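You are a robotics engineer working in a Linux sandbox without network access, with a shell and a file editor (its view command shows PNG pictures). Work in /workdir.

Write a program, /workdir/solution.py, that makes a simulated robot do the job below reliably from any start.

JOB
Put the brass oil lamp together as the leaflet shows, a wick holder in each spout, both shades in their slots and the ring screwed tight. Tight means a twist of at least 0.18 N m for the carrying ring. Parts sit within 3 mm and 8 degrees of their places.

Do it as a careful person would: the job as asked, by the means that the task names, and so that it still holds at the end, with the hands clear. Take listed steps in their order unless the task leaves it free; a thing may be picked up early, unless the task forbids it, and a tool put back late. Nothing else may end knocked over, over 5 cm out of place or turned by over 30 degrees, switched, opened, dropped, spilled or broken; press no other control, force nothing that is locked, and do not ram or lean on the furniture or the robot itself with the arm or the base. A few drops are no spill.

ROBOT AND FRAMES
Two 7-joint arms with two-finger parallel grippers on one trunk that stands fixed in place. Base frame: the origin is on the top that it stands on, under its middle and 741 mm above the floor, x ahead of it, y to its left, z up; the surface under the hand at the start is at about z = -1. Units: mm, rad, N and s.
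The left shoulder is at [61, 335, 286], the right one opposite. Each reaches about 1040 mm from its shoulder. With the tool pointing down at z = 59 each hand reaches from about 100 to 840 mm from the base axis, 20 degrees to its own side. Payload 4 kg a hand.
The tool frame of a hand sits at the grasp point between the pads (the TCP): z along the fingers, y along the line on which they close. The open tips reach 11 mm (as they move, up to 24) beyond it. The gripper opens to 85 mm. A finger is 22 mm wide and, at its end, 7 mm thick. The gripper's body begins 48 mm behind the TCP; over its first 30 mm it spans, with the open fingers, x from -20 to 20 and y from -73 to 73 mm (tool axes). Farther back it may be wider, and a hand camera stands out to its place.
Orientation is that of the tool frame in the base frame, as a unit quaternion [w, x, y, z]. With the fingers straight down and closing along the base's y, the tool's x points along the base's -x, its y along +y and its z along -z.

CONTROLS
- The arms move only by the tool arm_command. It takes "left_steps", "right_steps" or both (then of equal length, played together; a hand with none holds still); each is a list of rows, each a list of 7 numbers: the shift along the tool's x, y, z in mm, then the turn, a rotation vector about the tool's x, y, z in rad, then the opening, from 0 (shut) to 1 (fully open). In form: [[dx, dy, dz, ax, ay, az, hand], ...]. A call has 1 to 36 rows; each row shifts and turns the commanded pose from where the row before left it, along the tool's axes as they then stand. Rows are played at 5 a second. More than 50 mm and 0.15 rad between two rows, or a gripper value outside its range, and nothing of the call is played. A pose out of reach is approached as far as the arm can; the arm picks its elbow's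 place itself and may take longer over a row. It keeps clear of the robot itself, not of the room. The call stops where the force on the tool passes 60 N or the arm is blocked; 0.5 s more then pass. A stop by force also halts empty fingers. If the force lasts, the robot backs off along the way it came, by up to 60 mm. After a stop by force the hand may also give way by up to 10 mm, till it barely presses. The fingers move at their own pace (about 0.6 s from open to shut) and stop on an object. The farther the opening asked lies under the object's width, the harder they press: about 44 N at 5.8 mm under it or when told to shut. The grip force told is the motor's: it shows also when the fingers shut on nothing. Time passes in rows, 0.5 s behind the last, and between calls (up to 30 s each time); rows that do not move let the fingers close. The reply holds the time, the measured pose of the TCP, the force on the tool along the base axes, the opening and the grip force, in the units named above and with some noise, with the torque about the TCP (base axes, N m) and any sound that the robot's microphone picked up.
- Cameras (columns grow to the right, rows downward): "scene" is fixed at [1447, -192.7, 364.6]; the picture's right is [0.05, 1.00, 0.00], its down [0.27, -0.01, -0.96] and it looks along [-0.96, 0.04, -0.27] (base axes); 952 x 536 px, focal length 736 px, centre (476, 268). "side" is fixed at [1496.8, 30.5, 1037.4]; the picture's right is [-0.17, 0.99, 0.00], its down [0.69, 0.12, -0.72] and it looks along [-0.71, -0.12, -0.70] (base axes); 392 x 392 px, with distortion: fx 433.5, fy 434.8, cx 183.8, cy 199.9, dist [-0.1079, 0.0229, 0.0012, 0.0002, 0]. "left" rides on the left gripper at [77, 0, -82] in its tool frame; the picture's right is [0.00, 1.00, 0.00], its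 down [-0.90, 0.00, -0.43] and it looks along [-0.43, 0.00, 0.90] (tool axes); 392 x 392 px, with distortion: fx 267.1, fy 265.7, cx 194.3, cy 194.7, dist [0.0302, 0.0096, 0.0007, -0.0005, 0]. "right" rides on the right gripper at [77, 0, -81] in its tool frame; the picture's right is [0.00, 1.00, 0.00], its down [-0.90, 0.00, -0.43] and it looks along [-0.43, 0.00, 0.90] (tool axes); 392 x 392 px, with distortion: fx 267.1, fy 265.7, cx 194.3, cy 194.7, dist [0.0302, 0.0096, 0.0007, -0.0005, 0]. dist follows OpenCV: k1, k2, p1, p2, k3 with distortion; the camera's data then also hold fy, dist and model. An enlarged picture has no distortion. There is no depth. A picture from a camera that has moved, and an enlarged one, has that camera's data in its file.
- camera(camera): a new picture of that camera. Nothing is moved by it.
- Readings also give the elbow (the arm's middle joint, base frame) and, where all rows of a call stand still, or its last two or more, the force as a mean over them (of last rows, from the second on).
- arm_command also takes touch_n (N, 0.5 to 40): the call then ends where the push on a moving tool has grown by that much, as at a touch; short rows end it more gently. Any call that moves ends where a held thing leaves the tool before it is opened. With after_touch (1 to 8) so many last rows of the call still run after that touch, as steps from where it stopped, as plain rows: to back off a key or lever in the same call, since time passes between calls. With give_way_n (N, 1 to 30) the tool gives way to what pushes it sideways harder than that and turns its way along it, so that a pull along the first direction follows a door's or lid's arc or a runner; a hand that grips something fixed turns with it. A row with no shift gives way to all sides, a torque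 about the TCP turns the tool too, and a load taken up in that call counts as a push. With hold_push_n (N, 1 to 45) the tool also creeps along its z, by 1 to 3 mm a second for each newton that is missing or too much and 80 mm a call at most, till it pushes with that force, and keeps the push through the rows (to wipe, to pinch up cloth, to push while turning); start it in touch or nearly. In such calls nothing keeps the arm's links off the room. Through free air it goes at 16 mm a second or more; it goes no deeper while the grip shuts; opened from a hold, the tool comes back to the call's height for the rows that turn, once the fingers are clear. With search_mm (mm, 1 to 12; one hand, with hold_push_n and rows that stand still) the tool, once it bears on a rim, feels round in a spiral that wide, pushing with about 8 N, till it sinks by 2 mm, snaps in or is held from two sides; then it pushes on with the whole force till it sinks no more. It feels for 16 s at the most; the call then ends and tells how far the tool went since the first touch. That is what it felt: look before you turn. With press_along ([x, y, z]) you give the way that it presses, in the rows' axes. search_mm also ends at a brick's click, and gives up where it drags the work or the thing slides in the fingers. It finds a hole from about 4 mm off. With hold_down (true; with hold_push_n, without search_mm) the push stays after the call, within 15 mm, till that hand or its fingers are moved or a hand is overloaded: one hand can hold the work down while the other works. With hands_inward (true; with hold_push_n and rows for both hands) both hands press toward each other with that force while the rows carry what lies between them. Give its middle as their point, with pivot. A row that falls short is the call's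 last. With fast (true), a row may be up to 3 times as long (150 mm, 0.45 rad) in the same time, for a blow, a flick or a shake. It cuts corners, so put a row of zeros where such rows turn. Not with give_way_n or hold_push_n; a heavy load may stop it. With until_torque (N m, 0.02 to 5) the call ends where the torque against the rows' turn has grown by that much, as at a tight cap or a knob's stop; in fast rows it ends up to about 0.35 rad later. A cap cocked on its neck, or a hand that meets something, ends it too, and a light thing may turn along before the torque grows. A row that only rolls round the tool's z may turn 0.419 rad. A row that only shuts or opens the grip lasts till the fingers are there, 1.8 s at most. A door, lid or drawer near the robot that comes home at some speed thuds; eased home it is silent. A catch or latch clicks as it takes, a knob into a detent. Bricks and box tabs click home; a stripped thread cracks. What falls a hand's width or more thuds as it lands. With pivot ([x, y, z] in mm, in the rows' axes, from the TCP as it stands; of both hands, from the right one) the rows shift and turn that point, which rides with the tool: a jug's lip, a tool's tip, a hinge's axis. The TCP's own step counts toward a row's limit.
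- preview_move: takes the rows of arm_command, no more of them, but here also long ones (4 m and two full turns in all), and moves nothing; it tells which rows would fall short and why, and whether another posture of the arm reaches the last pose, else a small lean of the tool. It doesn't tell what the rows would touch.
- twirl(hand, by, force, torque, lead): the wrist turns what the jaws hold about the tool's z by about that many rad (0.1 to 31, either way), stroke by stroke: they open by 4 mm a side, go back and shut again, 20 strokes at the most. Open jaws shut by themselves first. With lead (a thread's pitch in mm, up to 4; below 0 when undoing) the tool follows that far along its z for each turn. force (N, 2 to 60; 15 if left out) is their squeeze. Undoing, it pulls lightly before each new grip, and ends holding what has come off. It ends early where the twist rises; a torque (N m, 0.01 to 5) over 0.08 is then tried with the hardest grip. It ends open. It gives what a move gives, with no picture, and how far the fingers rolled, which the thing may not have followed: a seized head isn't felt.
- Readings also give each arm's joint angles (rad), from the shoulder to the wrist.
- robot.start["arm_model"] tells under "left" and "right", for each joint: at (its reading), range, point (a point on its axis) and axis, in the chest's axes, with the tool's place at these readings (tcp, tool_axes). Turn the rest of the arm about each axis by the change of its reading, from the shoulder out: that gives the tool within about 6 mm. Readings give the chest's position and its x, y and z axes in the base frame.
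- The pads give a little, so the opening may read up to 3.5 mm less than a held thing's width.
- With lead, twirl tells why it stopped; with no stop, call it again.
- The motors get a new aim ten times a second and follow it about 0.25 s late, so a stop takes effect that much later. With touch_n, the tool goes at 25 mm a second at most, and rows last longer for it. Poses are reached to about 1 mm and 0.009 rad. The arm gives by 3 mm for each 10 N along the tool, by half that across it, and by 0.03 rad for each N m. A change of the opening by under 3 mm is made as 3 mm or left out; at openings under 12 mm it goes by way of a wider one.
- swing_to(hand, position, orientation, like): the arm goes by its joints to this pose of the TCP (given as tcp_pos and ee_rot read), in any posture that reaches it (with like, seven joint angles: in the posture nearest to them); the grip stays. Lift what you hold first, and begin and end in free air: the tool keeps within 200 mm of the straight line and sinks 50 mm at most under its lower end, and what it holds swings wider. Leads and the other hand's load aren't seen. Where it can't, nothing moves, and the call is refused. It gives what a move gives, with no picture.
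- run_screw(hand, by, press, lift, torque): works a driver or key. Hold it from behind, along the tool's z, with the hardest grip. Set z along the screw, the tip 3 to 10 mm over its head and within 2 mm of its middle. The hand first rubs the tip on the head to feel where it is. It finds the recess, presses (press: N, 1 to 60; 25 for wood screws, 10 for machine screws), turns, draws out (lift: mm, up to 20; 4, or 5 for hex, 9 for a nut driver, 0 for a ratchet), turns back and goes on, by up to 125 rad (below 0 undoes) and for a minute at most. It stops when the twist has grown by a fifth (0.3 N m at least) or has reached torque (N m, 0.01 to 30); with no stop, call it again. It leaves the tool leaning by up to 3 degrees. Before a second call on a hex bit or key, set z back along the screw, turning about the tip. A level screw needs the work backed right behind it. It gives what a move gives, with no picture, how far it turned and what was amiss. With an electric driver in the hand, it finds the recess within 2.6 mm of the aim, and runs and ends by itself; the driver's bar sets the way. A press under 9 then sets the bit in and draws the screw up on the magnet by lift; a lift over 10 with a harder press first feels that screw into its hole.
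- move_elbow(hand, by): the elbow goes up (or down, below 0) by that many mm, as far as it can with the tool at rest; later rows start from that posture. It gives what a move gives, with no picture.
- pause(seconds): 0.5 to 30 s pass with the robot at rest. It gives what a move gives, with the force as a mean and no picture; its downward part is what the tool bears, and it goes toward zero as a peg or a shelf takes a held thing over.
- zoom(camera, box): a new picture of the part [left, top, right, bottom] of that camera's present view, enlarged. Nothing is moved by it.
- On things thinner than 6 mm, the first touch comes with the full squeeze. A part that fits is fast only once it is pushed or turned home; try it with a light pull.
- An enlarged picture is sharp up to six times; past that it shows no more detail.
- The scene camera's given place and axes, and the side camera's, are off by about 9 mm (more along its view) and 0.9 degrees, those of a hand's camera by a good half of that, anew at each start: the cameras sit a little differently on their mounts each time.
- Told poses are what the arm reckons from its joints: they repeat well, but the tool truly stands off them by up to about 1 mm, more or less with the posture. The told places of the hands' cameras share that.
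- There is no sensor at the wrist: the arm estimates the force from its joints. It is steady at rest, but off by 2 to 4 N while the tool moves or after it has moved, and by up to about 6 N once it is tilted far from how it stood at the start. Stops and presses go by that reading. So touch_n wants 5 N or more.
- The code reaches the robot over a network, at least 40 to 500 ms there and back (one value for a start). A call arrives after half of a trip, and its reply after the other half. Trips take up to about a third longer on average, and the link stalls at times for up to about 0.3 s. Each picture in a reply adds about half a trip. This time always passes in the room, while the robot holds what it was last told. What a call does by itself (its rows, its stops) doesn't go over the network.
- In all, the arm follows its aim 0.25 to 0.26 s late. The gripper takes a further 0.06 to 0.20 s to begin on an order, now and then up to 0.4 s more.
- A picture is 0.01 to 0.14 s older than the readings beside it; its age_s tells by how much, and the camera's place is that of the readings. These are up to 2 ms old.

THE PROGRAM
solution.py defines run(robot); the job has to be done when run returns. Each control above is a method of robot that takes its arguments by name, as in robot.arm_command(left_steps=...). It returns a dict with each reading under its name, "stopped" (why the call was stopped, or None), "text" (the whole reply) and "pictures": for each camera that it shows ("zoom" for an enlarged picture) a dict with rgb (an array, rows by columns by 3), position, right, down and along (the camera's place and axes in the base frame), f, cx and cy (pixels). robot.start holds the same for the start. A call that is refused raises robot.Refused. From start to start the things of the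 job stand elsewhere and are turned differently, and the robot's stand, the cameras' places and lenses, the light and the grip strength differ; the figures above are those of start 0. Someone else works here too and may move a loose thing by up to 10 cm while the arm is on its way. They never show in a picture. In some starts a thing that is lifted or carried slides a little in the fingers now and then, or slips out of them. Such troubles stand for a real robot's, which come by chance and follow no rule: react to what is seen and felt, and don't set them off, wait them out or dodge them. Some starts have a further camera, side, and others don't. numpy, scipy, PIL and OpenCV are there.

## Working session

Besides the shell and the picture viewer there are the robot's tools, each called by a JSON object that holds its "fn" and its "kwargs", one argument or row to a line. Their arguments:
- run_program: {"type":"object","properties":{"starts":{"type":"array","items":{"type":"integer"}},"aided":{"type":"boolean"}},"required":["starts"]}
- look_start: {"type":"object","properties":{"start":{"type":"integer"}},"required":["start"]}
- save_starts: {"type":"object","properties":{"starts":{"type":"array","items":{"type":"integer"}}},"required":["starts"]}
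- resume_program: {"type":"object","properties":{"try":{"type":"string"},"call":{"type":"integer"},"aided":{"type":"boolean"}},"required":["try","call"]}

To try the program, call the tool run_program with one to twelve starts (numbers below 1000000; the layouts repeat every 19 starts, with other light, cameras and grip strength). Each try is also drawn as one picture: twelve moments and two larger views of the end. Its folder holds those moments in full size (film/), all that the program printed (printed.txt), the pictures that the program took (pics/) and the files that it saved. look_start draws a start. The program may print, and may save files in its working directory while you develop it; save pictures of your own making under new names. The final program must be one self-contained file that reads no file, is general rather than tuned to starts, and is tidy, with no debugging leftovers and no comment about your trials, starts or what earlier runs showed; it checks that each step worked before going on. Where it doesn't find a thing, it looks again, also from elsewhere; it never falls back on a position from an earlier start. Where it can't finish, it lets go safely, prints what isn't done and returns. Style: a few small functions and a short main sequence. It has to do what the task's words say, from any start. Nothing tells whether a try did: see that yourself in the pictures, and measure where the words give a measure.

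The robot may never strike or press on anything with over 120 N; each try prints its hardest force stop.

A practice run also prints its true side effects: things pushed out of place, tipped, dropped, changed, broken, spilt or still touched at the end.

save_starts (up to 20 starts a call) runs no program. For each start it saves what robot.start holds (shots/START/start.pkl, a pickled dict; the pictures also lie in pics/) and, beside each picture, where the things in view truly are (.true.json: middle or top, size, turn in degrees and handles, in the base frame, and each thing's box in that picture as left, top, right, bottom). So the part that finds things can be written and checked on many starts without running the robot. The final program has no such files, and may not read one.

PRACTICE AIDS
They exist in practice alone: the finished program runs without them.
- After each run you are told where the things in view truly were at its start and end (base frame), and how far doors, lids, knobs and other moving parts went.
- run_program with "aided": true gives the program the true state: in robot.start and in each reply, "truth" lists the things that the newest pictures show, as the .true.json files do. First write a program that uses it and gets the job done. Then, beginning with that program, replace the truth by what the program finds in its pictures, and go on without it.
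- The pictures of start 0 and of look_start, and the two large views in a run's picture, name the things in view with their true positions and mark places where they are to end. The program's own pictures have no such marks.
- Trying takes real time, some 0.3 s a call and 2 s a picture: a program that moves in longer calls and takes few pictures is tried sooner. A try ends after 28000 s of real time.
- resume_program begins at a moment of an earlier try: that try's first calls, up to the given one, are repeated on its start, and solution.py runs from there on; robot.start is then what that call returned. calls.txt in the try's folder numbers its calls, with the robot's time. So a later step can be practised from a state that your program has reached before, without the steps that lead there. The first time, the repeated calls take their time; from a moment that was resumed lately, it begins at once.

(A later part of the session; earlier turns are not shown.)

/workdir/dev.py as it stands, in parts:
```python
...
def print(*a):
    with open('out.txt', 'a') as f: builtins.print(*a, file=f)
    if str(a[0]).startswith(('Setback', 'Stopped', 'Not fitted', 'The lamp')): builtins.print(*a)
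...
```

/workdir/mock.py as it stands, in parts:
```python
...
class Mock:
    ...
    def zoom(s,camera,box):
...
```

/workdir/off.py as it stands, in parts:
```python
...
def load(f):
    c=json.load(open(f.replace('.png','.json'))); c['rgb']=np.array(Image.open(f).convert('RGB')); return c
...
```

{"fn": "run_program", "kwargs": {
  "starts": [53,54,55,56,57,59,60,61,62,64,65,66]
}}

```text
start 53: the program ran to its end; ended at 946 s after 746 calls; force stops 0; side effects: none; picture: runs/026_start53/film.png
truly, at the start (base frame, mm): lamp foot middle [426.0, -154.0, 103.0], turned 142.0 degrees; vase turning middle [840.0, -209.0, 19.0], turned 154.0 degrees; ball turning middle [374.0, -26.0, 8.0], turned 29.0 degrees; oil font middle [601.0, -230.0, 16.0], turned 146.0 degrees; wick holder middle [277.0, -200.0, 16.0], turned 74.0 degrees; wick holder middle [49.0, 197.0, 16.0], turned 160.0 degrees; wick holder middle [161.0, -169.0, 16.0], turned 130.0 degrees; wick holder middle [125.0, -58.0, 16.0], turned -22.0 degrees; font cover middle [635.0, -68.0, 5.0], turned -37.0 degrees; shade arm middle [768.0, -319.0, 4.0], turned -42.0 degrees; lamp shade middle [289.0, 5.0, 37.0], turned 143.0 degrees; lamp shade middle [232.0, 48.0, 37.0], turned 143.0 degrees; spool turning middle [201.0, 166.0, 18.0], turned -18.0 degrees; wooden collar middle [511.0, 60.0, 4.0], turned 104.0 degrees; carrying ring middle [334.0, 114.0, 6.0], turned -133.0 degrees; oil lamp leaflet middle [405.0, -463.0, 130.0], turned 153.0 degrees
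truly, at the end (base frame, mm): lamp foot middle [426.0, -154.0, 103.0], turned 141.0 degrees; vase turning middle [426.0, -155.0, 41.0], turned 122.0 degrees; ball turning middle [426.0, -155.0, 72.0], turned 35.0 degrees; oil font middle [426.0, -154.0, 100.0], turned 140.0 degrees; wick holder middle [420.0, -93.0, 118.0], turned 77.0 degrees; wick holder middle [488.0, -148.0, 118.0], turned 180.0 degrees; wick holder middle [431.0, -216.0, 118.0], turned 119.0 degrees; font cover middle [427.0, -154.0, 125.0], turned -31.0 degrees; shade arm middle [426.0, -155.0, 138.0], turned -39.0 degrees; lamp shade middle [481.0, -200.0, 167.0], turned 141.0 degrees; lamp shade middle [371.0, -109.0, 167.0], turned 140.0 degrees; spool turning middle [427.0, -154.0, 164.0], turned -17.0 degrees; wooden collar middle [426.0, -155.0, 190.0], turned 92.0 degrees; carrying ring middle [426.0, -154.0, 223.0], turned 81.0 degrees; oil lamp leaflet middle [405.0, -463.0, 130.0], turned 153.0 degrees
Setback: the collar is not in the hand.
The lamp is put together.

start 54: the program ran to its end; ended at 1043 s after 779 calls; force stops 0; side effects: none; picture: runs/026_start54/film.png
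truly, at the start (base frame, mm): lamp foot middle [440.0, -117.0, 100.0], turned 19.0 degrees; vase turning middle [494.0, -341.0, 16.0], turned -72.0 degrees; ball turning middle [259.0, -60.0, 5.0], turned -157.0 degrees; oil font middle [538.0, -509.0, 13.0], turned 69.0 degrees; wick holder middle [302.0, 191.0, 14.0], turned 155.0 degrees; wick holder middle [517.0, -12.0, 14.0], turned -37.0 degrees; wick holder middle [291.0, -177.0, 14.0], turned 51.0 degrees; wick holder middle [354.0, 88.0, 14.0], turned -7.0 degrees; font cover middle [520.0, -230.0, 2.0], turned 64.0 degrees; shade arm middle [665.0, -277.0, 1.0], turned -34.0 degrees; lamp shade middle [272.0, 82.0, 35.0], turned 146.0 degrees; lamp shade middle [212.0, 122.0, 35.0], turned 146.0 degrees; spool turning middle [215.0, -230.0, 15.0], turned 56.0 degrees; wooden collar middle [429.0, 72.0, 1.0], turned -123.0 degrees; carrying ring middle [222.0, 298.0, 3.0], turned -81.0 degrees; oil lamp leaflet middle [295.0, -572.0, 128.0], turned 139.0 degrees
truly, at the end (base frame, mm): lamp foot middle [440.0, -117.0, 100.0], turned 19.0 degrees; vase turning middle [440.0, -116.0, 38.0], turned -64.0 degrees; ball turning middle [440.0, -117.0, 69.0], turned -122.0 degrees; oil font middle [440.0, -117.0, 97.0], turned -162.0 degrees; wick holder middle [412.0, -172.0, 116.0], turned -33.0 degrees; wick holder middle [494.0, -144.0, 116.0], turned -4.0 degrees; font cover middle [440.0, -117.0, 122.0], turned 83.0 degrees; shade arm middle [440.0, -116.0, 135.0], turned 19.0 degrees; lamp shade middle [371.0, -139.0, 165.0], turned -161.0 degrees; lamp shade middle [507.0, -94.0, 165.0], turned -161.0 degrees; spool turning middle [439.0, -117.0, 161.0], turned 45.0 degrees; wooden collar middle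 [440.0, -117.0, 187.0], turned -118.0 degrees; carrying ring middle [440.0, -117.0, 220.0], turned -40.0 degrees; oil lamp leaflet middle [295.0, -572.0, 128.0], turned 139.0 degrees
The lamp is put together.

start 55: the program ran to its end; ended at 1175 s after 818 calls; force stops 0; side effects: none; picture: runs/026_start55/film.png
truly, at the start (base frame, mm): lamp foot middle [270.0, -77.0, 97.0], turned 159.0 degrees; vase turning middle [361.0, -193.0, 13.0], turned -48.0 degrees; ball turning middle [423.0, -156.0, 2.0], turned 62.0 degrees; oil font middle [643.0, -335.0, 10.0], turned 124.0 degrees; wick holder middle [39.0, 229.0, 11.0], turned 168.0 degrees; wick holder middle [413.0, -51.0, 11.0], turned -90.0 degrees; wick holder middle [153.0, 221.0, 11.0], turned 96.0 degrees; wick holder middle [336.0, 182.0, 11.0], turned 4.0 degrees; font cover middle [491.0, -242.0, -1.0], turned 45.0 degrees; shade arm middle [642.0, -120.0, -2.0], turned -6.0 degrees; lamp shade middle [191.0, 111.0, 32.0], turned 136.0 degrees; lamp shade middle [139.0, 161.0, 32.0], turned 136.0 degrees; spool turning middle [485.0, -37.0, 12.0], turned -138.0 degrees; wooden collar middle [152.0, 318.0, -2.0], turned -70.0 degrees; carrying ring middle [291.0, 213.0, 0.0], turned 146.0 degrees; oil lamp leaflet middle [424.0, -469.0, 125.0], turned 146.0 degrees
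truly, at the end (base frame, mm): lamp foot middle [270.0, -77.0, 97.0], turned 158.0 degrees; vase turning middle [270.0, -77.0, 35.0], turned -35.0 degrees; ball turning middle [270.0, -76.0, 66.0], turned 72.0 degrees; oil font middle [270.0, -76.0, 94.0], turned 158.0 degrees; wick holder middle [328.0, -52.0, 113.0], turned 177.0 degrees; wick holder middle [213.0, -100.0, 113.0], turned -81.0 degrees; wick holder middle [295.0, -134.0, 113.0], turned 119.0 degrees; wick holder middle [246.0, -19.0, 113.0], turned -5.0 degrees; font cover middle [270.0, -76.0, 119.0], turned 37.0 degrees; shade arm middle [270.0, -76.0, 132.0], turned -23.0 degrees; lamp shade middle [203.0, -48.0, 162.0], turned 157.0 degrees; lamp shade middle [336.0, -104.0, 162.0], turned 158.0 degrees; spool turning middle [270.0, -77.0, 158.0], turned -147.0 degrees; wooden collar middle [270.0, -76.0, 184.0], turned -80.0 degrees; carrying ring middle [270.0, -77.0, 217.0], turned -91.0 degrees; oil lamp leaflet middle [424.0, -469.0, 125.0], turned 146.0 degrees
Setback: the font cover is not in the hand.
The lamp is put together.

start 56: the program ran to its end; ended at 1065 s after 719 calls; force stops 0; side effects: none; picture: runs/026_start56/film.png
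truly, at the start (base frame, mm): lamp foot middle [378.0, -207.0, 100.0], turned 107.0 degrees; vase turning middle [496.0, -354.0, 16.0], turned 163.0 degrees; ball turning middle [302.0, 9.0, 5.0], turned -153.0 degrees; oil font middle [549.0, -494.0, 13.0], turned 81.0 degrees; wick holder middle [304.0, 116.0, 14.0], turned -46.0 degrees; wick holder middle [328.0, -57.0, 14.0], turned -111.0 degrees; wick holder middle [236.0, -223.0, 14.0], turned -74.0 degrees; wick holder middle [281.0, -77.0, 14.0], turned -113.0 degrees; font cover middle [583.0, -201.0, 2.0], turned -90.0 degrees; shade arm middle [727.0, -432.0, 1.0], turned 167.0 degrees; lamp shade middle [221.0, 67.0, 35.0], turned 158.0 degrees; lamp shade middle [155.0, 95.0, 35.0], turned 158.0 degrees; spool turning middle [249.0, 159.0, 15.0], turned 7.0 degrees; wooden collar middle [473.0, -86.0, 1.0], turned -144.0 degrees; carrying ring middle [390.0, 14.0, 3.0], turned 30.0 degrees; oil lamp leaflet middle [331.0, -597.0, 128.0], turned 139.0 degrees
truly, at the end (base frame, mm): lamp foot middle [378.0, -206.0, 100.0], turned 107.0 degrees; vase turning middle [378.0, -206.0, 38.0], turned 155.0 degrees; ball turning middle [378.0, -206.0, 69.0], turned -123.0 degrees; oil font middle [378.0, -206.0, 97.0], turned 107.0 degrees; wick holder middle [349.0, -261.0, 116.0], turned -45.0 degrees; wick holder middle [408.0, -151.0, 116.0], turned -126.0 degrees; wick holder middle [433.0, -236.0, 116.0], turned -90.0 degrees; wick holder middle [324.0, -177.0, 116.0], turned -126.0 degrees; font cover middle [378.0, -206.0, 122.0], turned -89.0 degrees; shade arm middle [378.0, -207.0, 135.0], turned 106.0 degrees; lamp shade middle [359.0, -138.0, 165.0], turned 107.0 degrees; lamp shade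 middle [398.0, -275.0, 165.0], turned 106.0 degrees; spool turning middle [379.0, -206.0, 161.0], turned 22.0 degrees; wooden collar middle [378.0, -207.0, 187.0], turned -143.0 degrees; carrying ring middle [378.0, -206.0, 220.0], turned 57.0 degrees; oil lamp leaflet middle [331.0, -597.0, 128.0], turned 139.0 degrees
The lamp is put together.

start 57: the program ran to its end; ended at 1062 s after 791 calls; force stops 0; side effects: none; picture: runs/026_start57/film.png
truly, at the start (base frame, mm): lamp foot middle [407.0, -155.0, 99.0], turned 144.0 degrees; vase turning middle [583.0, -25.0, 15.0], turned 152.0 degrees; ball turning middle [317.0, -40.0, 4.0], turned -113.0 degrees; oil font middle [690.0, -364.0, 12.0], turned -143.0 degrees; wick holder middle [161.0, -184.0, 13.0], turned -129.0 degrees; wick holder middle [537.0, -231.0, 13.0], turned -129.0 degrees; wick holder middle [459.0, 63.0, 13.0], turned -48.0 degrees; wick holder middle [330.0, -213.0, 13.0], turned 72.0 degrees; font cover middle [440.0, 6.0, 1.0], turned -46.0 degrees; shade arm middle [816.0, -222.0, 0.0], turned -7.0 degrees; lamp shade middle [279.0, 65.0, 34.0], turned 164.0 degrees; lamp shade middle [210.0, 85.0, 34.0], turned 164.0 degrees; spool turning middle [300.0, 143.0, 14.0], turned -132.0 degrees; wooden collar middle [82.0, -39.0, 0.0], turned 155.0 degrees; carrying ring middle [388.0, 69.0, 2.0], turned -34.0 degrees; oil lamp leaflet middle [563.0, -509.0, 127.0], turned 147.0 degrees
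truly, at the end (base frame, mm): lamp foot middle [406.0, -154.0, 99.0], turned 143.0 degrees; vase turning middle [406.0, -154.0, 37.0], turned 146.0 degrees; ball turning middle [407.0, -154.0, 68.0], turned -134.0 degrees; oil font middle [406.0, -155.0, 96.0], turned 143.0 degrees; wick holder middle [398.0, -94.0, 115.0], turned -134.0 degrees; wick holder middle [345.0, -163.0, 115.0], turned -138.0 degrees; wick holder middle [415.0, -216.0, 115.0], turned -38.0 degrees; wick holder middle [468.0, -146.0, 115.0], turned -56.0 degrees; font cover middle [406.0, -154.0, 121.0], turned -69.0 degrees; shade arm middle [406.0, -154.0, 134.0], turned -33.0 degrees; lamp shade middle [346.0, -115.0, 164.0], turned 147.0 degrees; lamp shade middle [466.0, -193.0, 164.0], turned 147.0 degrees; spool turning middle [406.0, -154.0, 160.0], turned -139.0 degrees; wooden collar middle [406.0, -154.0, 186.0], turned -134.0 degrees; carrying ring middle [406.0, -154.0, 219.0], turned -107.0 degrees; oil lamp leaflet middle [563.0, -509.0, 127.0], turned 147.0 degrees
Setback: the carrying ring is not in the hand.
The lamp is put together.

start 59: the program ran to its end; ended at 1000 s after 813 calls; force stops 0; side effects: none; picture: runs/026_start59/film.png
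truly, at the start (base frame, mm): lamp foot middle [434.0, -124.0, 102.0], turned -150.0 degrees; vase turning middle [804.0, -241.0, 18.0], turned -95.0 degrees; ball turning middle [282.0, 196.0, 7.0], turned 18.0 degrees; oil font middle [637.0, -129.0, 15.0], turned -38.0 degrees; wick holder middle [557.0, 26.0, 16.0], turned 52.0 degrees; wick holder middle [271.0, 269.0, 16.0], turned 36.0 degrees; wick holder middle [352.0, 4.0, 16.0], turned -91.0 degrees; wick holder middle [259.0, -124.0, 16.0], turned -14.0 degrees; font cover middle [410.0, 120.0, 4.0], turned 151.0 degrees; shade arm middle [706.0, -35.0, 3.0], turned 158.0 degrees; lamp shade middle [301.0, 89.0, 37.0], turned 147.0 degrees; lamp shade middle [241.0, 129.0, 37.0], turned 147.0 degrees; spool turning middle [253.0, -186.0, 17.0], turned 145.0 degrees; wooden collar middle [184.0, 299.0, 3.0], turned 160.0 degrees; carrying ring middle [498.0, 82.0, 5.0], turned 176.0 degrees; oil lamp leaflet middle [644.0, -453.0, 130.0], turned 141.0 degrees
truly, at the end (base frame, mm): lamp foot middle [435.0, -123.0, 102.0], turned -150.0 degrees; vase turning middle [435.0, -123.0, 40.0], turned -96.0 degrees; ball turning middle [435.0, -124.0, 71.0], turned 64.0 degrees; oil font middle [435.0, -123.0, 99.0], turned 30.0 degrees; wick holder middle [375.0, -107.0, 118.0], turned 50.0 degrees; wick holder middle [450.0, -63.0, 118.0], turned 35.0 degrees; wick holder middle [419.0, -182.0, 118.0], turned -76.0 degrees; wick holder middle [495.0, -139.0, 118.0], turned 14.0 degrees; font cover middle [435.0, -122.0, 124.0], turned 153.0 degrees; shade arm middle [434.0, -124.0, 137.0], turned -151.0 degrees; lamp shade middle [497.0, -89.0, 167.0], turned -150.0 degrees; lamp shade middle [371.0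, -159.0, 167.0], turned -150.0 degrees; spool turning middle [435.0, -123.0, 163.0], turned 144.0 degrees; wooden collar middle [435.0, -124.0, 189.0], turned 144.0 degrees; carrying ring middle [435.0, -123.0, 222.0], turned -29.0 degrees; oil lamp leaflet middle [644.0, -453.0, 130.0], turned 141.0 degrees
Setback: the spool is not in the hand.
Setback: the spool is not in the hand.
The lamp is put together.

start 60: the program ran to its end; ended at 2001 s after 1612 calls; force stops 0; side effects: none; picture: runs/026_start60/film.png
truly, at the start (base frame, mm): lamp foot middle [544.0, -43.0, 104.0], turned 71.0 degrees; vase turning middle [419.0, -270.0, 20.0], turned -141.0 degrees; ball turning middle [497.0, -217.0, 9.0], turned -152.0 degrees; oil font middle [664.0, -387.0, 17.0], turned -113.0 degrees; wick holder middle [263.0, -41.0, 18.0], turned 31.0 degrees; wick holder middle [152.0, 162.0, 18.0], turned 36.0 degrees; wick holder middle [310.0, 241.0, 18.0], turned 160.0 degrees; wick holder middle [248.0, -111.0, 18.0], turned 125.0 degrees; font cover middle [784.0, -130.0, 6.0], turned 174.0 degrees; shade arm middle [696.0, -262.0, 5.0], turned 127.0 degrees; lamp shade middle [340.0, 40.0, 39.0], turned 175.0 degrees; lamp shade middle [269.0, 46.0, 39.0], turned 175.0 degrees; spool turning middle [367.0, -88.0, 19.0], turned 163.0 degrees; wooden collar middle [376.0, 104.0, 5.0], turned -136.0 degrees; carrying ring middle [192.0, 248.0, 7.0], turned -83.0 degrees; oil lamp leaflet middle [447.0, -476.0, 132.0], turned 142.0 degrees
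truly, at the end (base frame, mm): lamp foot middle [542.0, -26.0, 104.0], turned 62.0 degrees; vase turning middle [541.0, -26.0, 42.0], turned -149.0 degrees; ball turning middle [543.0, -27.0, 73.0], turned -164.0 degrees; oil font middle [542.0, -26.0, 101.0], turned -117.0 degrees; wick holder middle [484.0, -46.0, 120.0], turned 32.0 degrees; wick holder middle [523.0, 33.0, 119.0], turned 8.0 degrees; wick holder middle [602.0, -7.0, 119.0], turned 164.0 degrees; wick holder middle [561.0, -86.0, 120.0], turned 102.0 degrees; font cover middle [542.0, -27.0, 126.0], turned 177.0 degrees; shade arm middle [542.0, -25.0, 139.0], turned -118.0 degrees; lamp shade middle [509.0, -90.0, 168.0], turned -117.0 degrees; lamp shade middle [576.0, 39.0, 168.0], turned -115.0 degrees; spool turning middle [542.0, -25.0, 165.0], turned 135.0 degrees; wooden collar middle [542.0, -26.0, 191.0], turned -150.0 degrees; carrying ring middle [542.0, -26.0, 224.0], turned -173.0 degrees; oil lamp leaflet middle [447.0, -476.0, 132.0], turned 142.0 degrees
Setback: the right hand did not get through.
Setback: the shade is not as it was.
The lamp is put together.

start 61: the program ran to its end; ended at 5208 s after 4163 calls; force stops 0; side effects: none; picture: runs/026_start61/film.png
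truly, at the start (base frame, mm): lamp foot middle [557.0, -281.0, 100.0], turned -157.0 degrees; vase turning middle [699.0, -213.0, 16.0], turned -97.0 degrees; ball turning middle [502.0, 5.0, 5.0], turned -21.0 degrees; oil font middle [716.0, -464.0, 13.0], turned -3.0 degrees; wick holder middle [301.0, 122.0, 13.0], turned -168.0 degrees; wick holder middle [364.0, 100.0, 13.0], turned 22.0 degrees; wick holder middle [290.0, -168.0, 13.0], turned -8.0 degrees; wick holder middle [378.0, 154.0, 13.0], turned -70.0 degrees; font cover middle [365.0, -243.0, 2.0], turned -177.0 degrees; shade arm middle [848.0, -279.0, 1.0], turned 154.0 degrees; lamp shade middle [258.0, 21.0, 34.0], turned 130.0 degrees; lamp shade middle [211.0, 76.0, 34.0], turned 130.0 degrees; spool turning middle [449.0, -69.0, 15.0], turned -60.0 degrees; wooden collar middle [257.0, 196.0, 1.0], turned -56.0 degrees; carrying ring middle [390.0, -135.0, 3.0], turned -76.0 degrees; oil lamp leaflet middle [358.0, -496.0, 128.0], turned 145.0 degrees
truly, at the end (base frame, mm): lamp foot middle [557.0, -281.0, 100.0], turned -157.0 degrees; vase turning middle [557.0, -281.0, 38.0], turned -91.0 degrees; ball turning middle [557.0, -281.0, 69.0], turned 2.0 degrees; oil font middle [557.0, -280.0, 97.0], turned 23.0 degrees; wick holder middle [581.0, -223.0, 115.0], turned -156.0 degrees; wick holder middle [615.0, -303.0, 115.0], turned 16.0 degrees; wick holder middle [534.0, -338.0, 115.0], turned -15.0 degrees; wick holder middle [500.0, -256.0, 115.0], turned -71.0 degrees; font cover middle [557.0, -280.0, 122.0], turned -168.0 degrees; shade arm middle [557.0, -280.0, 135.0], turned -157.0 degrees; lamp shade middle [498.0, -275.0, 139.0], turned -62.0 degrees; lamp shade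 middle [491.0, -309.0, 164.0], turned -157.0 degrees; spool turning middle [557.0, -280.0, 161.0], turned -53.0 degrees; wooden collar middle [557.0, -281.0, 187.0], turned -48.0 degrees; carrying ring middle [557.0, -281.0, 220.0], turned -21.0 degrees; oil lamp leaflet middle [358.0, -496.0, 128.0], turned 145.0 degrees
Setback: the font cover is not in the hand.
Setback: the shade does not sit in its place.
Not fitted: shade.

start 62: the program ran to its end; ended at 1148 s after 823 calls; force stops 0; side effects: none; picture: runs/026_start62/film.png
truly, at the start (base frame, mm): lamp foot middle [352.0, -408.0, 104.0], turned 26.0 degrees; vase turning middle [586.0, -523.0, 20.0], turned -96.0 degrees; ball turning middle [102.0, -152.0, 9.0], turned 19.0 degrees; oil font middle [486.0, -599.0, 17.0], turned 46.0 degrees; wick holder middle [322.0, 24.0, 18.0], turned 111.0 degrees; wick holder middle [348.0, 77.0, 18.0], turned -30.0 degrees; wick holder middle [481.0, -149.0, 18.0], turned 84.0 degrees; wick holder middle [395.0, 83.0, 18.0], turned -155.0 degrees; font cover middle [357.0, -95.0, 6.0], turned -9.0 degrees; shade arm middle [478.0, -249.0, 5.0], turned 114.0 degrees; lamp shade middle [223.0, 22.0, 39.0], turned 129.0 degrees; lamp shade middle [177.0, 77.0, 39.0], turned 129.0 degrees; spool turning middle [384.0, -199.0, 19.0], turned -28.0 degrees; wooden collar middle [109.0, -210.0, 5.0], turned -134.0 degrees; carrying ring middle [290.0, 151.0, 7.0], turned -10.0 degrees; oil lamp leaflet middle [203.0, -593.0, 132.0], turned 125.0 degrees
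truly, at the end (base frame, mm): lamp foot middle [353.0, -409.0, 104.0], turned 26.0 degrees; vase turning middle [352.0, -409.0, 42.0], turned -110.0 degrees; ball turning middle [352.0, -410.0, 73.0], turned 60.0 degrees; oil font middle [353.0, -410.0, 101.0], turned 27.0 degrees; wick holder middle [334.0, -469.0, 120.0], turned 107.0 degrees; wick holder middle [294.0, -391.0, 120.0], turned -35.0 degrees; wick holder middle [373.0, -350.0, 119.0], turned 96.0 degrees; wick holder middle [412.0, -430.0, 120.0], turned -157.0 degrees; font cover middle [353.0, -410.0, 126.0], turned 18.0 degrees; shade arm middle [352.0, -410.0, 139.0], turned 26.0 degrees; lamp shade middle [287.0, -442.0, 168.0], turned -154.0 degrees; lamp shade middle [417.0, -379.0, 168.0], turned 26.0 degrees; spool turning middle [353.0, -410.0, 165.0], turned -31.0 degrees; wooden collar middle [353.0, -409.0, 191.0], turned -122.0 degrees; carrying ring middle [353.0, -409.0, 224.0], turned -24.0 degrees; oil lamp leaflet middle [203.0, -593.0, 132.0], turned 125.0 degrees
Setback: the font cover is no longer there.
Setback: the left hand did not get through.
The lamp is put together.

start 64: the program ran to its end; ended at 1090 s after 774 calls; force stops 0; side effects: none; picture: runs/026_start64/film.png
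truly, at the start (base frame, mm): lamp foot middle [535.0, -120.0, 96.0], turned -65.0 degrees; vase turning middle [361.0, -16.0, 12.0], turned -75.0 degrees; ball turning middle [394.0, 64.0, 1.0], turned 101.0 degrees; oil font middle [666.0, -237.0, 9.0], turned -150.0 degrees; wick holder middle [66.0, 40.0, 10.0], turned 30.0 degrees; wick holder middle [222.0, 67.0, 10.0], turned 63.0 degrees; wick holder middle [319.0, 74.0, 10.0], turned 77.0 degrees; wick holder middle [213.0, -52.0, 10.0], turned -129.0 degrees; font cover middle [467.0, 149.0, -2.0], turned 89.0 degrees; shade arm middle [578.0, -363.0, -3.0], turned -62.0 degrees; lamp shade middle [253.0, 142.0, 31.0], turned 138.0 degrees; lamp shade middle [199.0, 190.0, 31.0], turned 138.0 degrees; spool turning middle [405.0, -71.0, 11.0], turned 25.0 degrees; wooden collar middle [88.0, 242.0, -3.0], turned -8.0 degrees; carrying ring middle [364.0, 166.0, -1.0], turned -29.0 degrees; oil lamp leaflet middle [415.0, -500.0, 124.0], turned 141.0 degrees
truly, at the end (base frame, mm): lamp foot middle [535.0, -120.0, 96.0], turned -65.0 degrees; vase turning middle [535.0, -119.0, 34.0], turned -90.0 degrees; ball turning middle [536.0, -119.0, 65.0], turned 124.0 degrees; oil font middle [535.0, -120.0, 93.0], turned -65.0 degrees; wick holder middle [514.0, -178.0, 112.0], turned 54.0 degrees; wick holder middle [594.0, -141.0, 112.0], turned 87.0 degrees; wick holder middle [557.0, -61.0, 112.0], turned -135.0 degrees; font cover middle [535.0, -120.0, 118.0], turned 83.0 degrees; shade arm middle [535.0, -120.0, 131.0], turned -67.0 degrees; lamp shade middle [507.0, -54.0, 161.0], turned 113.0 degrees; lamp shade middle [564.0, -185.0, 161.0], turned 113.0 degrees; spool turning middle [535.0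, -119.0, 157.0], turned 17.0 degrees; wooden collar middle [534.0, -120.0, 183.0], turned -62.0 degrees; carrying ring middle [535.0, -120.0, 216.0], turned -120.0 degrees; oil lamp leaflet middle [415.0, -500.0, 124.0], turned 141.0 degrees
The lamp is put together.

start 65: the program ran to its end; ended at 1594 s after 1289 calls; force stops 0; side effects: none; picture: runs/026_start65/film.png
truly, at the start (base frame, mm): lamp foot middle [402.0, -162.0, 96.0], turned 32.0 degrees; vase turning middle [278.0, -62.0, 12.0], turned -128.0 degrees; ball turning middle [236.0, 174.0, 1.0], turned 150.0 degrees; oil font middle [548.0, -296.0, 9.0], turned 167.0 degrees; wick holder middle [448.0, 46.0, 10.0], turned -101.0 degrees; wick holder middle [73.0, -4.0, 10.0], turned -162.0 degrees; wick holder middle [415.0, 104.0, 10.0], turned -1.0 degrees; wick holder middle [293.0, -251.0, 10.0], turned 12.0 degrees; font cover middle [533.0, -58.0, -2.0], turned -14.0 degrees; shade arm middle [682.0, -465.0, -3.0], turned -29.0 degrees; lamp shade middle [230.0, 23.0, 31.0], turned 116.0 degrees; lamp shade middle [198.0, 88.0, 31.0], turned 116.0 degrees; spool turning middle [420.0, -3.0, 11.0], turned -171.0 degrees; wooden collar middle [371.0, 79.0, -3.0], turned -60.0 degrees; carrying ring middle [295.0, 123.0, -1.0], turned -29.0 degrees; oil lamp leaflet middle [349.0, -548.0, 124.0], turned 142.0 degrees
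truly, at the end (base frame, mm): lamp foot middle [403.0, -162.0, 96.0], turned 31.0 degrees; vase turning middle [403.0, -162.0, 34.0], turned -101.0 degrees; ball turning middle [403.0, -162.0, 65.0], turned 178.0 degrees; oil font middle [403.0, -161.0, 93.0], turned -151.0 degrees; wick holder middle [343.0, -144.0, 112.0], turned -41.0 degrees; wick holder middle [386.0, -220.0, 112.0], turned -108.0 degrees; wick holder middle [463.0, -179.0, 112.0], turned -23.0 degrees; wick holder middle [421.0, -101.0, 112.0], turned 113.0 degrees; font cover middle [403.0, -162.0, 118.0], turned -46.0 degrees; shade arm middle [403.0, -161.0, 131.0], turned 29.0 degrees; lamp shade middle [340.0, -196.0, 161.0], turned 29.0 degrees; lamp shade middle [465.0, -127.0, 161.0], turned 29.0 degrees; spool turning middle [403.0, -162.0, 157.0], turned 174.0 degrees; wooden collar middle [402.0, -162.0, 183.0], turned -75.0 degrees; carrying ring middle [403.0, -162.0, 216.0], turned -29.0 degrees; oil lamp leaflet middle [349.0, -548.0, 124.0], turned 142.0 degrees
Setback: the wick holder is not as it was.
Setback: the wick holder does not sit in its place.
The lamp is put together.

start 66: the program ran to its end; ended at 1023 s after 783 calls; force stops 0; side effects: none; picture: runs/026_start66/film.png
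truly, at the start (base frame, mm): lamp foot middle [243.0, -117.0, 99.0], turned 139.0 degrees; vase turning middle [450.0, -96.0, 15.0], turned -39.0 degrees; ball turning middle [520.0, -168.0, 4.0], turned 24.0 degrees; oil font middle [582.0, -323.0, 12.0], turned 73.0 degrees; wick holder middle [360.0, 154.0, 12.0], turned 107.0 degrees; wick holder middle [277.0, 39.0, 12.0], turned -74.0 degrees; wick holder middle [261.0, 199.0, 12.0], turned 9.0 degrees; wick holder middle [323.0, 128.0, 12.0], turned -72.0 degrees; font cover middle [597.0, -149.0, 1.0], turned 82.0 degrees; shade arm middle [710.0, -245.0, 0.0], turned 155.0 degrees; lamp shade middle [242.0, 109.0, 33.0], turned 132.0 degrees; lamp shade middle [194.0, 163.0, 33.0], turned 132.0 degrees; spool turning middle [383.0, 116.0, 14.0], turned -148.0 degrees; wooden collar middle [475.0, -1.0, 0.0], turned -27.0 degrees; carrying ring middle [185.0, 284.0, 2.0], turned -146.0 degrees; oil lamp leaflet middle [422.0, -533.0, 126.0], turned 131.0 degrees
truly, at the end (base frame, mm): lamp foot middle [243.0, -117.0, 99.0], turned 139.0 degrees; vase turning middle [243.0, -117.0, 37.0], turned -58.0 degrees; ball turning middle [244.0, -117.0, 68.0], turned -17.0 degrees; oil font middle [244.0, -117.0, 96.0], turned 140.0 degrees; wick holder middle [248.0, -179.0, 114.0], turned 112.0 degrees; wick holder middle [239.0, -55.0, 114.0], turned -68.0 degrees; wick holder middle [182.0, -122.0, 114.0], turned -31.0 degrees; wick holder middle [305.0, -112.0, 114.0], turned -83.0 degrees; font cover middle [242.0, -118.0, 121.0], turned 86.0 degrees; shade arm middle [244.0, -117.0, 134.0], turned 139.0 degrees; lamp shade middle [298.0, -164.0, 163.0], turned 140.0 degrees; lamp shade middle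 [190.0, -70.0, 163.0], turned 140.0 degrees; spool turning middle [243.0, -117.0, 160.0], turned 156.0 degrees; wooden collar middle [243.0, -117.0, 186.0], turned -23.0 degrees; carrying ring middle [243.0, -117.0, 219.0], turned 83.0 degrees; oil lamp leaflet middle [422.0, -533.0, 126.0], turned 131.0 degrees
The lamp is put together.
```

View /workdir/runs/026_start61/film.png

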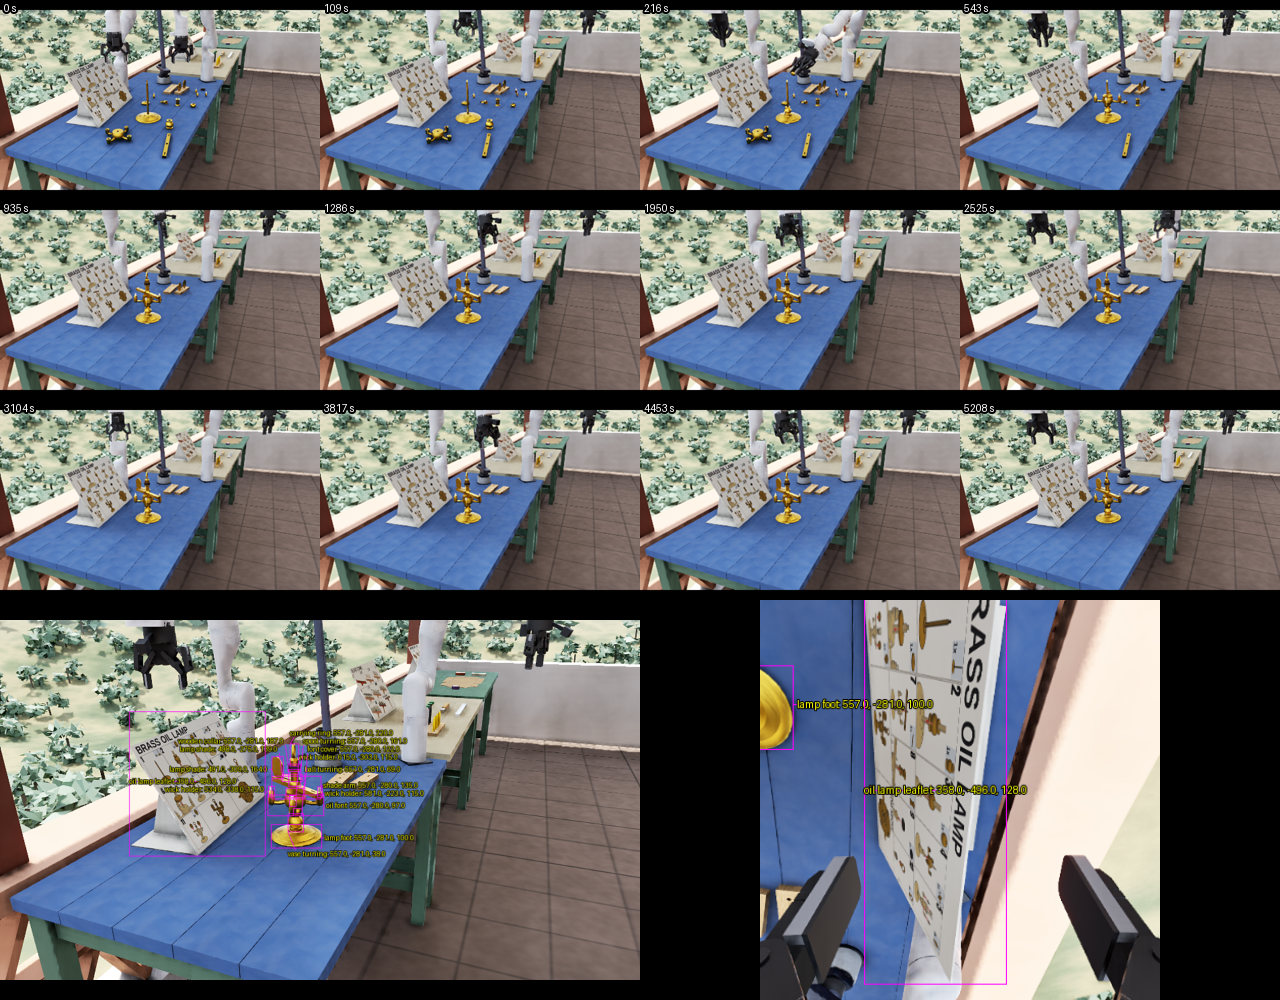

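```bash
cd /workdir; ls runs/026_start61 runs/026_start61/film; head -c 600 runs/026_start61/calls.txt; cat at.py; grep -n -i -E "thud|left the|slip|leaves|stopped" runs/026_start61/calls.txt | cut -c1-200 | head -40
```

```text
runs/026_start61:
calls.txt
film
film.png
pics
printed.txt
solution.py

runs/026_start61/film:
00_0s.png
01_109s.png
02_216s.png
03_543s.png
04_935s.png
05_1286s.png
06_1950s.png
07_2525s.png
08_3104s.png
09_3817s.png
10_4453s.png
11_5208s.png
1 0.1 s preview_move
2 1.8 s arm_command
3 9.3 s swing_to
4 9.7 s zoom
5 10.1 s zoom
6 13.1 s preview_move
7 14.4 s arm_command
8 22.8 s swing_to
9 23.0 s zoom
10 23.4 s zoom
11 26.4 s preview_move
12 29.5 s arm_command
13 29.8 s zoom
14 30.2 s zoom
15 34.0 s zoom
16 37.8 s zoom
17 39.5 s zoom
18 43.1 s zoom
19 46.5 s zoom
20 48.2 s zoom
21 51.8 s zoom
22 52.2 s zoom
23 55.0 s zoom
24 56.2 s zoom
25 58.0 s zoom
26 58.5 s zoom
27 60.2 s preview_move
28 62.3 s arm_command
29 62.5 s zoom
30 63.0 s zoom
31 65.2 s zoom
32 65.7 s zoom
33 67.3 s zoom
34 69.2 s zoom
35 69.9 s zoom
36 75.6 s swing_to
3"""crops of a clean run's pictures around a place: python at.py RUN X Y Z RADIUS FROM TO [MAX]"""
import sys,glob,json,cv2,numpy as np
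r=sys.argv[1]; P=np.array(sys.argv[2:5],float); R=float(sys.argv[5]); a,b=int(sys.argv[6]),int(sys.argv[7]); out=[]
for f in sorted(glob.glob(f'runs/{r}/pics/*zoom.json'),key=lambda f:int(f.split('/')[-1].split('_')[0])):
    n=int(f.split('/')[-1].split('_')[0]); d=json.load(open(f))
    if not a<=n<=b: continue
    v=P-d['position']; z=v@d['along']
    if z<20: continue
    u=d['cx']+d['f']*(v@d['right'])/z; w=d['cy']+d['f']*(v@d['down'])/z
    im=cv2.imread(f[:-4]+'png')
    if not(0<u<im.shape[1] and 0<w<im.shape[0]): continue
    s=75/(R*d['f']/z); c=cv2.warpAffine(im,np.array([[s,0,75-s*u],[0,s,75-s*w]]),(150,150),flags=cv2.INTER_CUBIC)
    cv2.putText(c,f"{n} f{d['f']:.0f}",(2,12),0,.4,(0,255,0)); out.append(c)
print(len(out)); out=out[:int(sys.argv[8]) if len(sys.argv)>8 else 16]
while len(out)%8: out.append(out[0]*0)
cv2.imwrite('/tmp/m.png',np.vstack([np.hstack(out[i:i+8]) for i in range(0,len(out),8)]))
```

```bash
cd /workdir && awk '$2>940 && $2<1300' runs/026_start61/calls.txt | grep -v preview | awk '{printf "%s:%s:%s ", $1,int($2),substr($4,1,3)}' | fold -w 200; echo; ls runs/026_start61/pics | head -5; ls runs/026_start61/pics | wc -l; cat runs/026_start61/pics/$(ls runs/026_start61/pics | grep zoom.json | head -1)
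```

```text
653:940:zoo 656:943:arm 658:945:arm 659:946:arm 660:946:zoo 663:949:arm 665:951:arm 666:952:arm 667:952:zoo 671:969:arm 673:972:arm 675:973:arm 676:973:zoo 678:975:arm 680:978:arm 681:979:arm 682:982:
arm 685:984:arm 687:986:arm 689:989:arm 691:991:arm 692:991:zoo 693:992:zoo 695:994:arm 696:995:arm 697:996:arm 698:998:arm 699:999:arm 700:1001:arm 702:1003:arm 703:1004:zoo 706:1008:arm 708:1009:arm
 709:1011:arm 712:1014:arm 714:1015:arm 715:1016:arm 716:1017:zoo 719:1021:arm 721:1022:arm 722:1023:arm 725:1026:arm 727:1028:arm 728:1029:arm 729:1029:zoo 732:1033:arm 734:1035:arm 735:1036:arm 738:
1039:arm 740:1040:arm 741:1041:arm 742:1041:zoo 745:1046:arm 747:1047:arm 748:1048:arm 749:1048:zoo 750:1050:arm 751:1051:zoo 752:1051:zoo 753:1055:zoo 754:1056:zoo 755:1056:zoo 756:1057:zoo 757:1057:
zoo 758:1058:zoo 759:1058:zoo 760:1059:zoo 761:1059:zoo 764:1063:arm 765:1064:arm 766:1064:zoo 767:1065:zoo 768:1068:zoo 769:1068:zoo 770:1069:zoo 771:1069:zoo 772:1069:zoo 775:1073:arm 777:1074:arm 7
78:1075:arm 779:1075:zoo 780:1076:zoo 781:1078:zoo 782:1078:zoo 783:1079:zoo 786:1082:arm 788:1083:arm 789:1084:arm 790:1085:zoo 791:1085:zoo 792:1088:zoo 793:1088:zoo 794:1088:zoo 795:1089:zoo 796:10
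89:zoo 797:1090:zoo 798:1091:zoo 799:1092:zoo 800:1092:zoo 804:1097:arm 806:1100:arm 808:1102:arm 810:1103:arm 811:1103:zoo 813:1106:arm 815:1109:arm 816:1110:arm 817:1113:arm 820:1116:arm 822:1118:ar
m 824:1120:arm 826:1122:arm 827:1122:zoo 828:1123:zoo 830:1125:arm 831:1127:arm 832:1129:arm 833:1131:arm 835:1133:arm 836:1133:zoo 839:1138:arm 841:1139:arm 842:1141:arm 845:1144:arm 847:1145:arm 848
:1146:arm 849:1146:zoo 852:1150:arm 854:1152:arm 855:1153:arm 858:1157:arm 860:1158:arm 861:1159:arm 862:1159:zoo 865:1164:arm 867:1165:arm 868:1166:arm 869:1166:zoo 872:1170:arm 874:1171:arm 875:1172
:arm 876:1172:zoo 879:1176:arm 881:1177:arm 882:1178:arm 883:1178:zoo 886:1193:arm 887:1194:arm 888:1194:zoo 891:1198:arm 893:1199:arm 894:1200:arm 895:1200:zoo 898:1204:arm 900:1206:arm 901:1207:arm 
902:1207:zoo 905:1219:arm 907:1222:arm 908:1222:arm 909:1223:zoo 912:1226:arm 914:1228:arm 915:1228:arm 916:1229:zoo 919:1232:arm 921:1234:arm 922:1235:arm 923:1235:zoo 926:1248:arm 928:1250:arm 929:1
251:arm 930:1251:zoo 933:1255:arm 935:1257:arm 936:1258:arm 937:1258:zoo 940:1261:arm 942:1263:arm 943:1264:arm 944:1265:zoo 947:1279:arm 949:1281:arm 950:1281:arm 951:1282:zoo 954:1285:arm 956:1287:a
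rm 957:1288:arm 958:1288:zoo 961:1291:arm 963:1293:arm 964:1294:arm 965:1294:zoo 
000_left.json
000_left.png
000_right.json
000_right.png
000_scene.json
2068
{"position": [447.5, 600.1, 460.8], "right": [0.4972, -0.8676, 0.0015], "down": [-0.7844, -0.4488, 0.4282], "along": [-0.3708, -0.214, -0.9037], "f": 553.8, "cx": 396.6, "cy": 14.8, "age_s": 0.084}
```

```bash
cd /workdir && cat > pc.py <<'E'
"""pictures of a clean run by call number: python pc.py RUN SIZE CALL.."""
import sys,glob,cv2,numpy as np,json
r=sys.argv[1]; S=int(sys.argv[2])
z=[int(l.split()[0]) for l in open(f'runs/{r}/calls.txt') if l.split()[3] in('zoom',)]
fs=sorted(glob.glob(f'runs/{r}/pics/*zoom.png'),key=lambda f:int(f.split('/')[-1].split('_')[0]))
out=[]
for c in sys.argv[3:]:
    f=fs[z.index(int(c))]; im=cv2.resize(cv2.imread(f),(S,S),interpolation=cv2.INTER_AREA); d=json.load(open(f[:-3]+'json'))
    print(c,f.split('/')[-1],d['position'],d['f'])
    cv2.putText(im,c,(2,12),0,.45,(0,255,0)); out.append(im)
n=1280//S
while len(out)>n and len(out)%n: out.append(out[0]*0)
cv2.imwrite('/tmp/m.png',np.vstack([np.hstack(out[i:i+n]) for i in range(0,len(out),n)]))
E
python pc.py 026_start61 250 676 692 693 703 716 729 742 749 811 827
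```

```text
676 730_zoom.png [206.2, 82.0, 214.0] 458.4
692 747_zoom.png [551.8, -281.7, 299.9] 516.4
693 748_zoom.png [551.7, -281.8, 300.0] 768.7
703 758_zoom.png [561.0, -278.0, 338.3] 639.2
716 771_zoom.png [577.8, -135.9, 459.5] 1077.3
729 784_zoom.png [691.1, -386.2, 459.3] 1124.8
742 798_zoom.png [491.6, -209.9, 460.0] 1002.6
749 805_zoom.png [580.4, -415.3, 460.2] 1049.5
811 868_zoom.png [259.4, 16.5, 214.8] 458.0
827 884_zoom.png [551.6, -282.2, 293.2] 513.5
```

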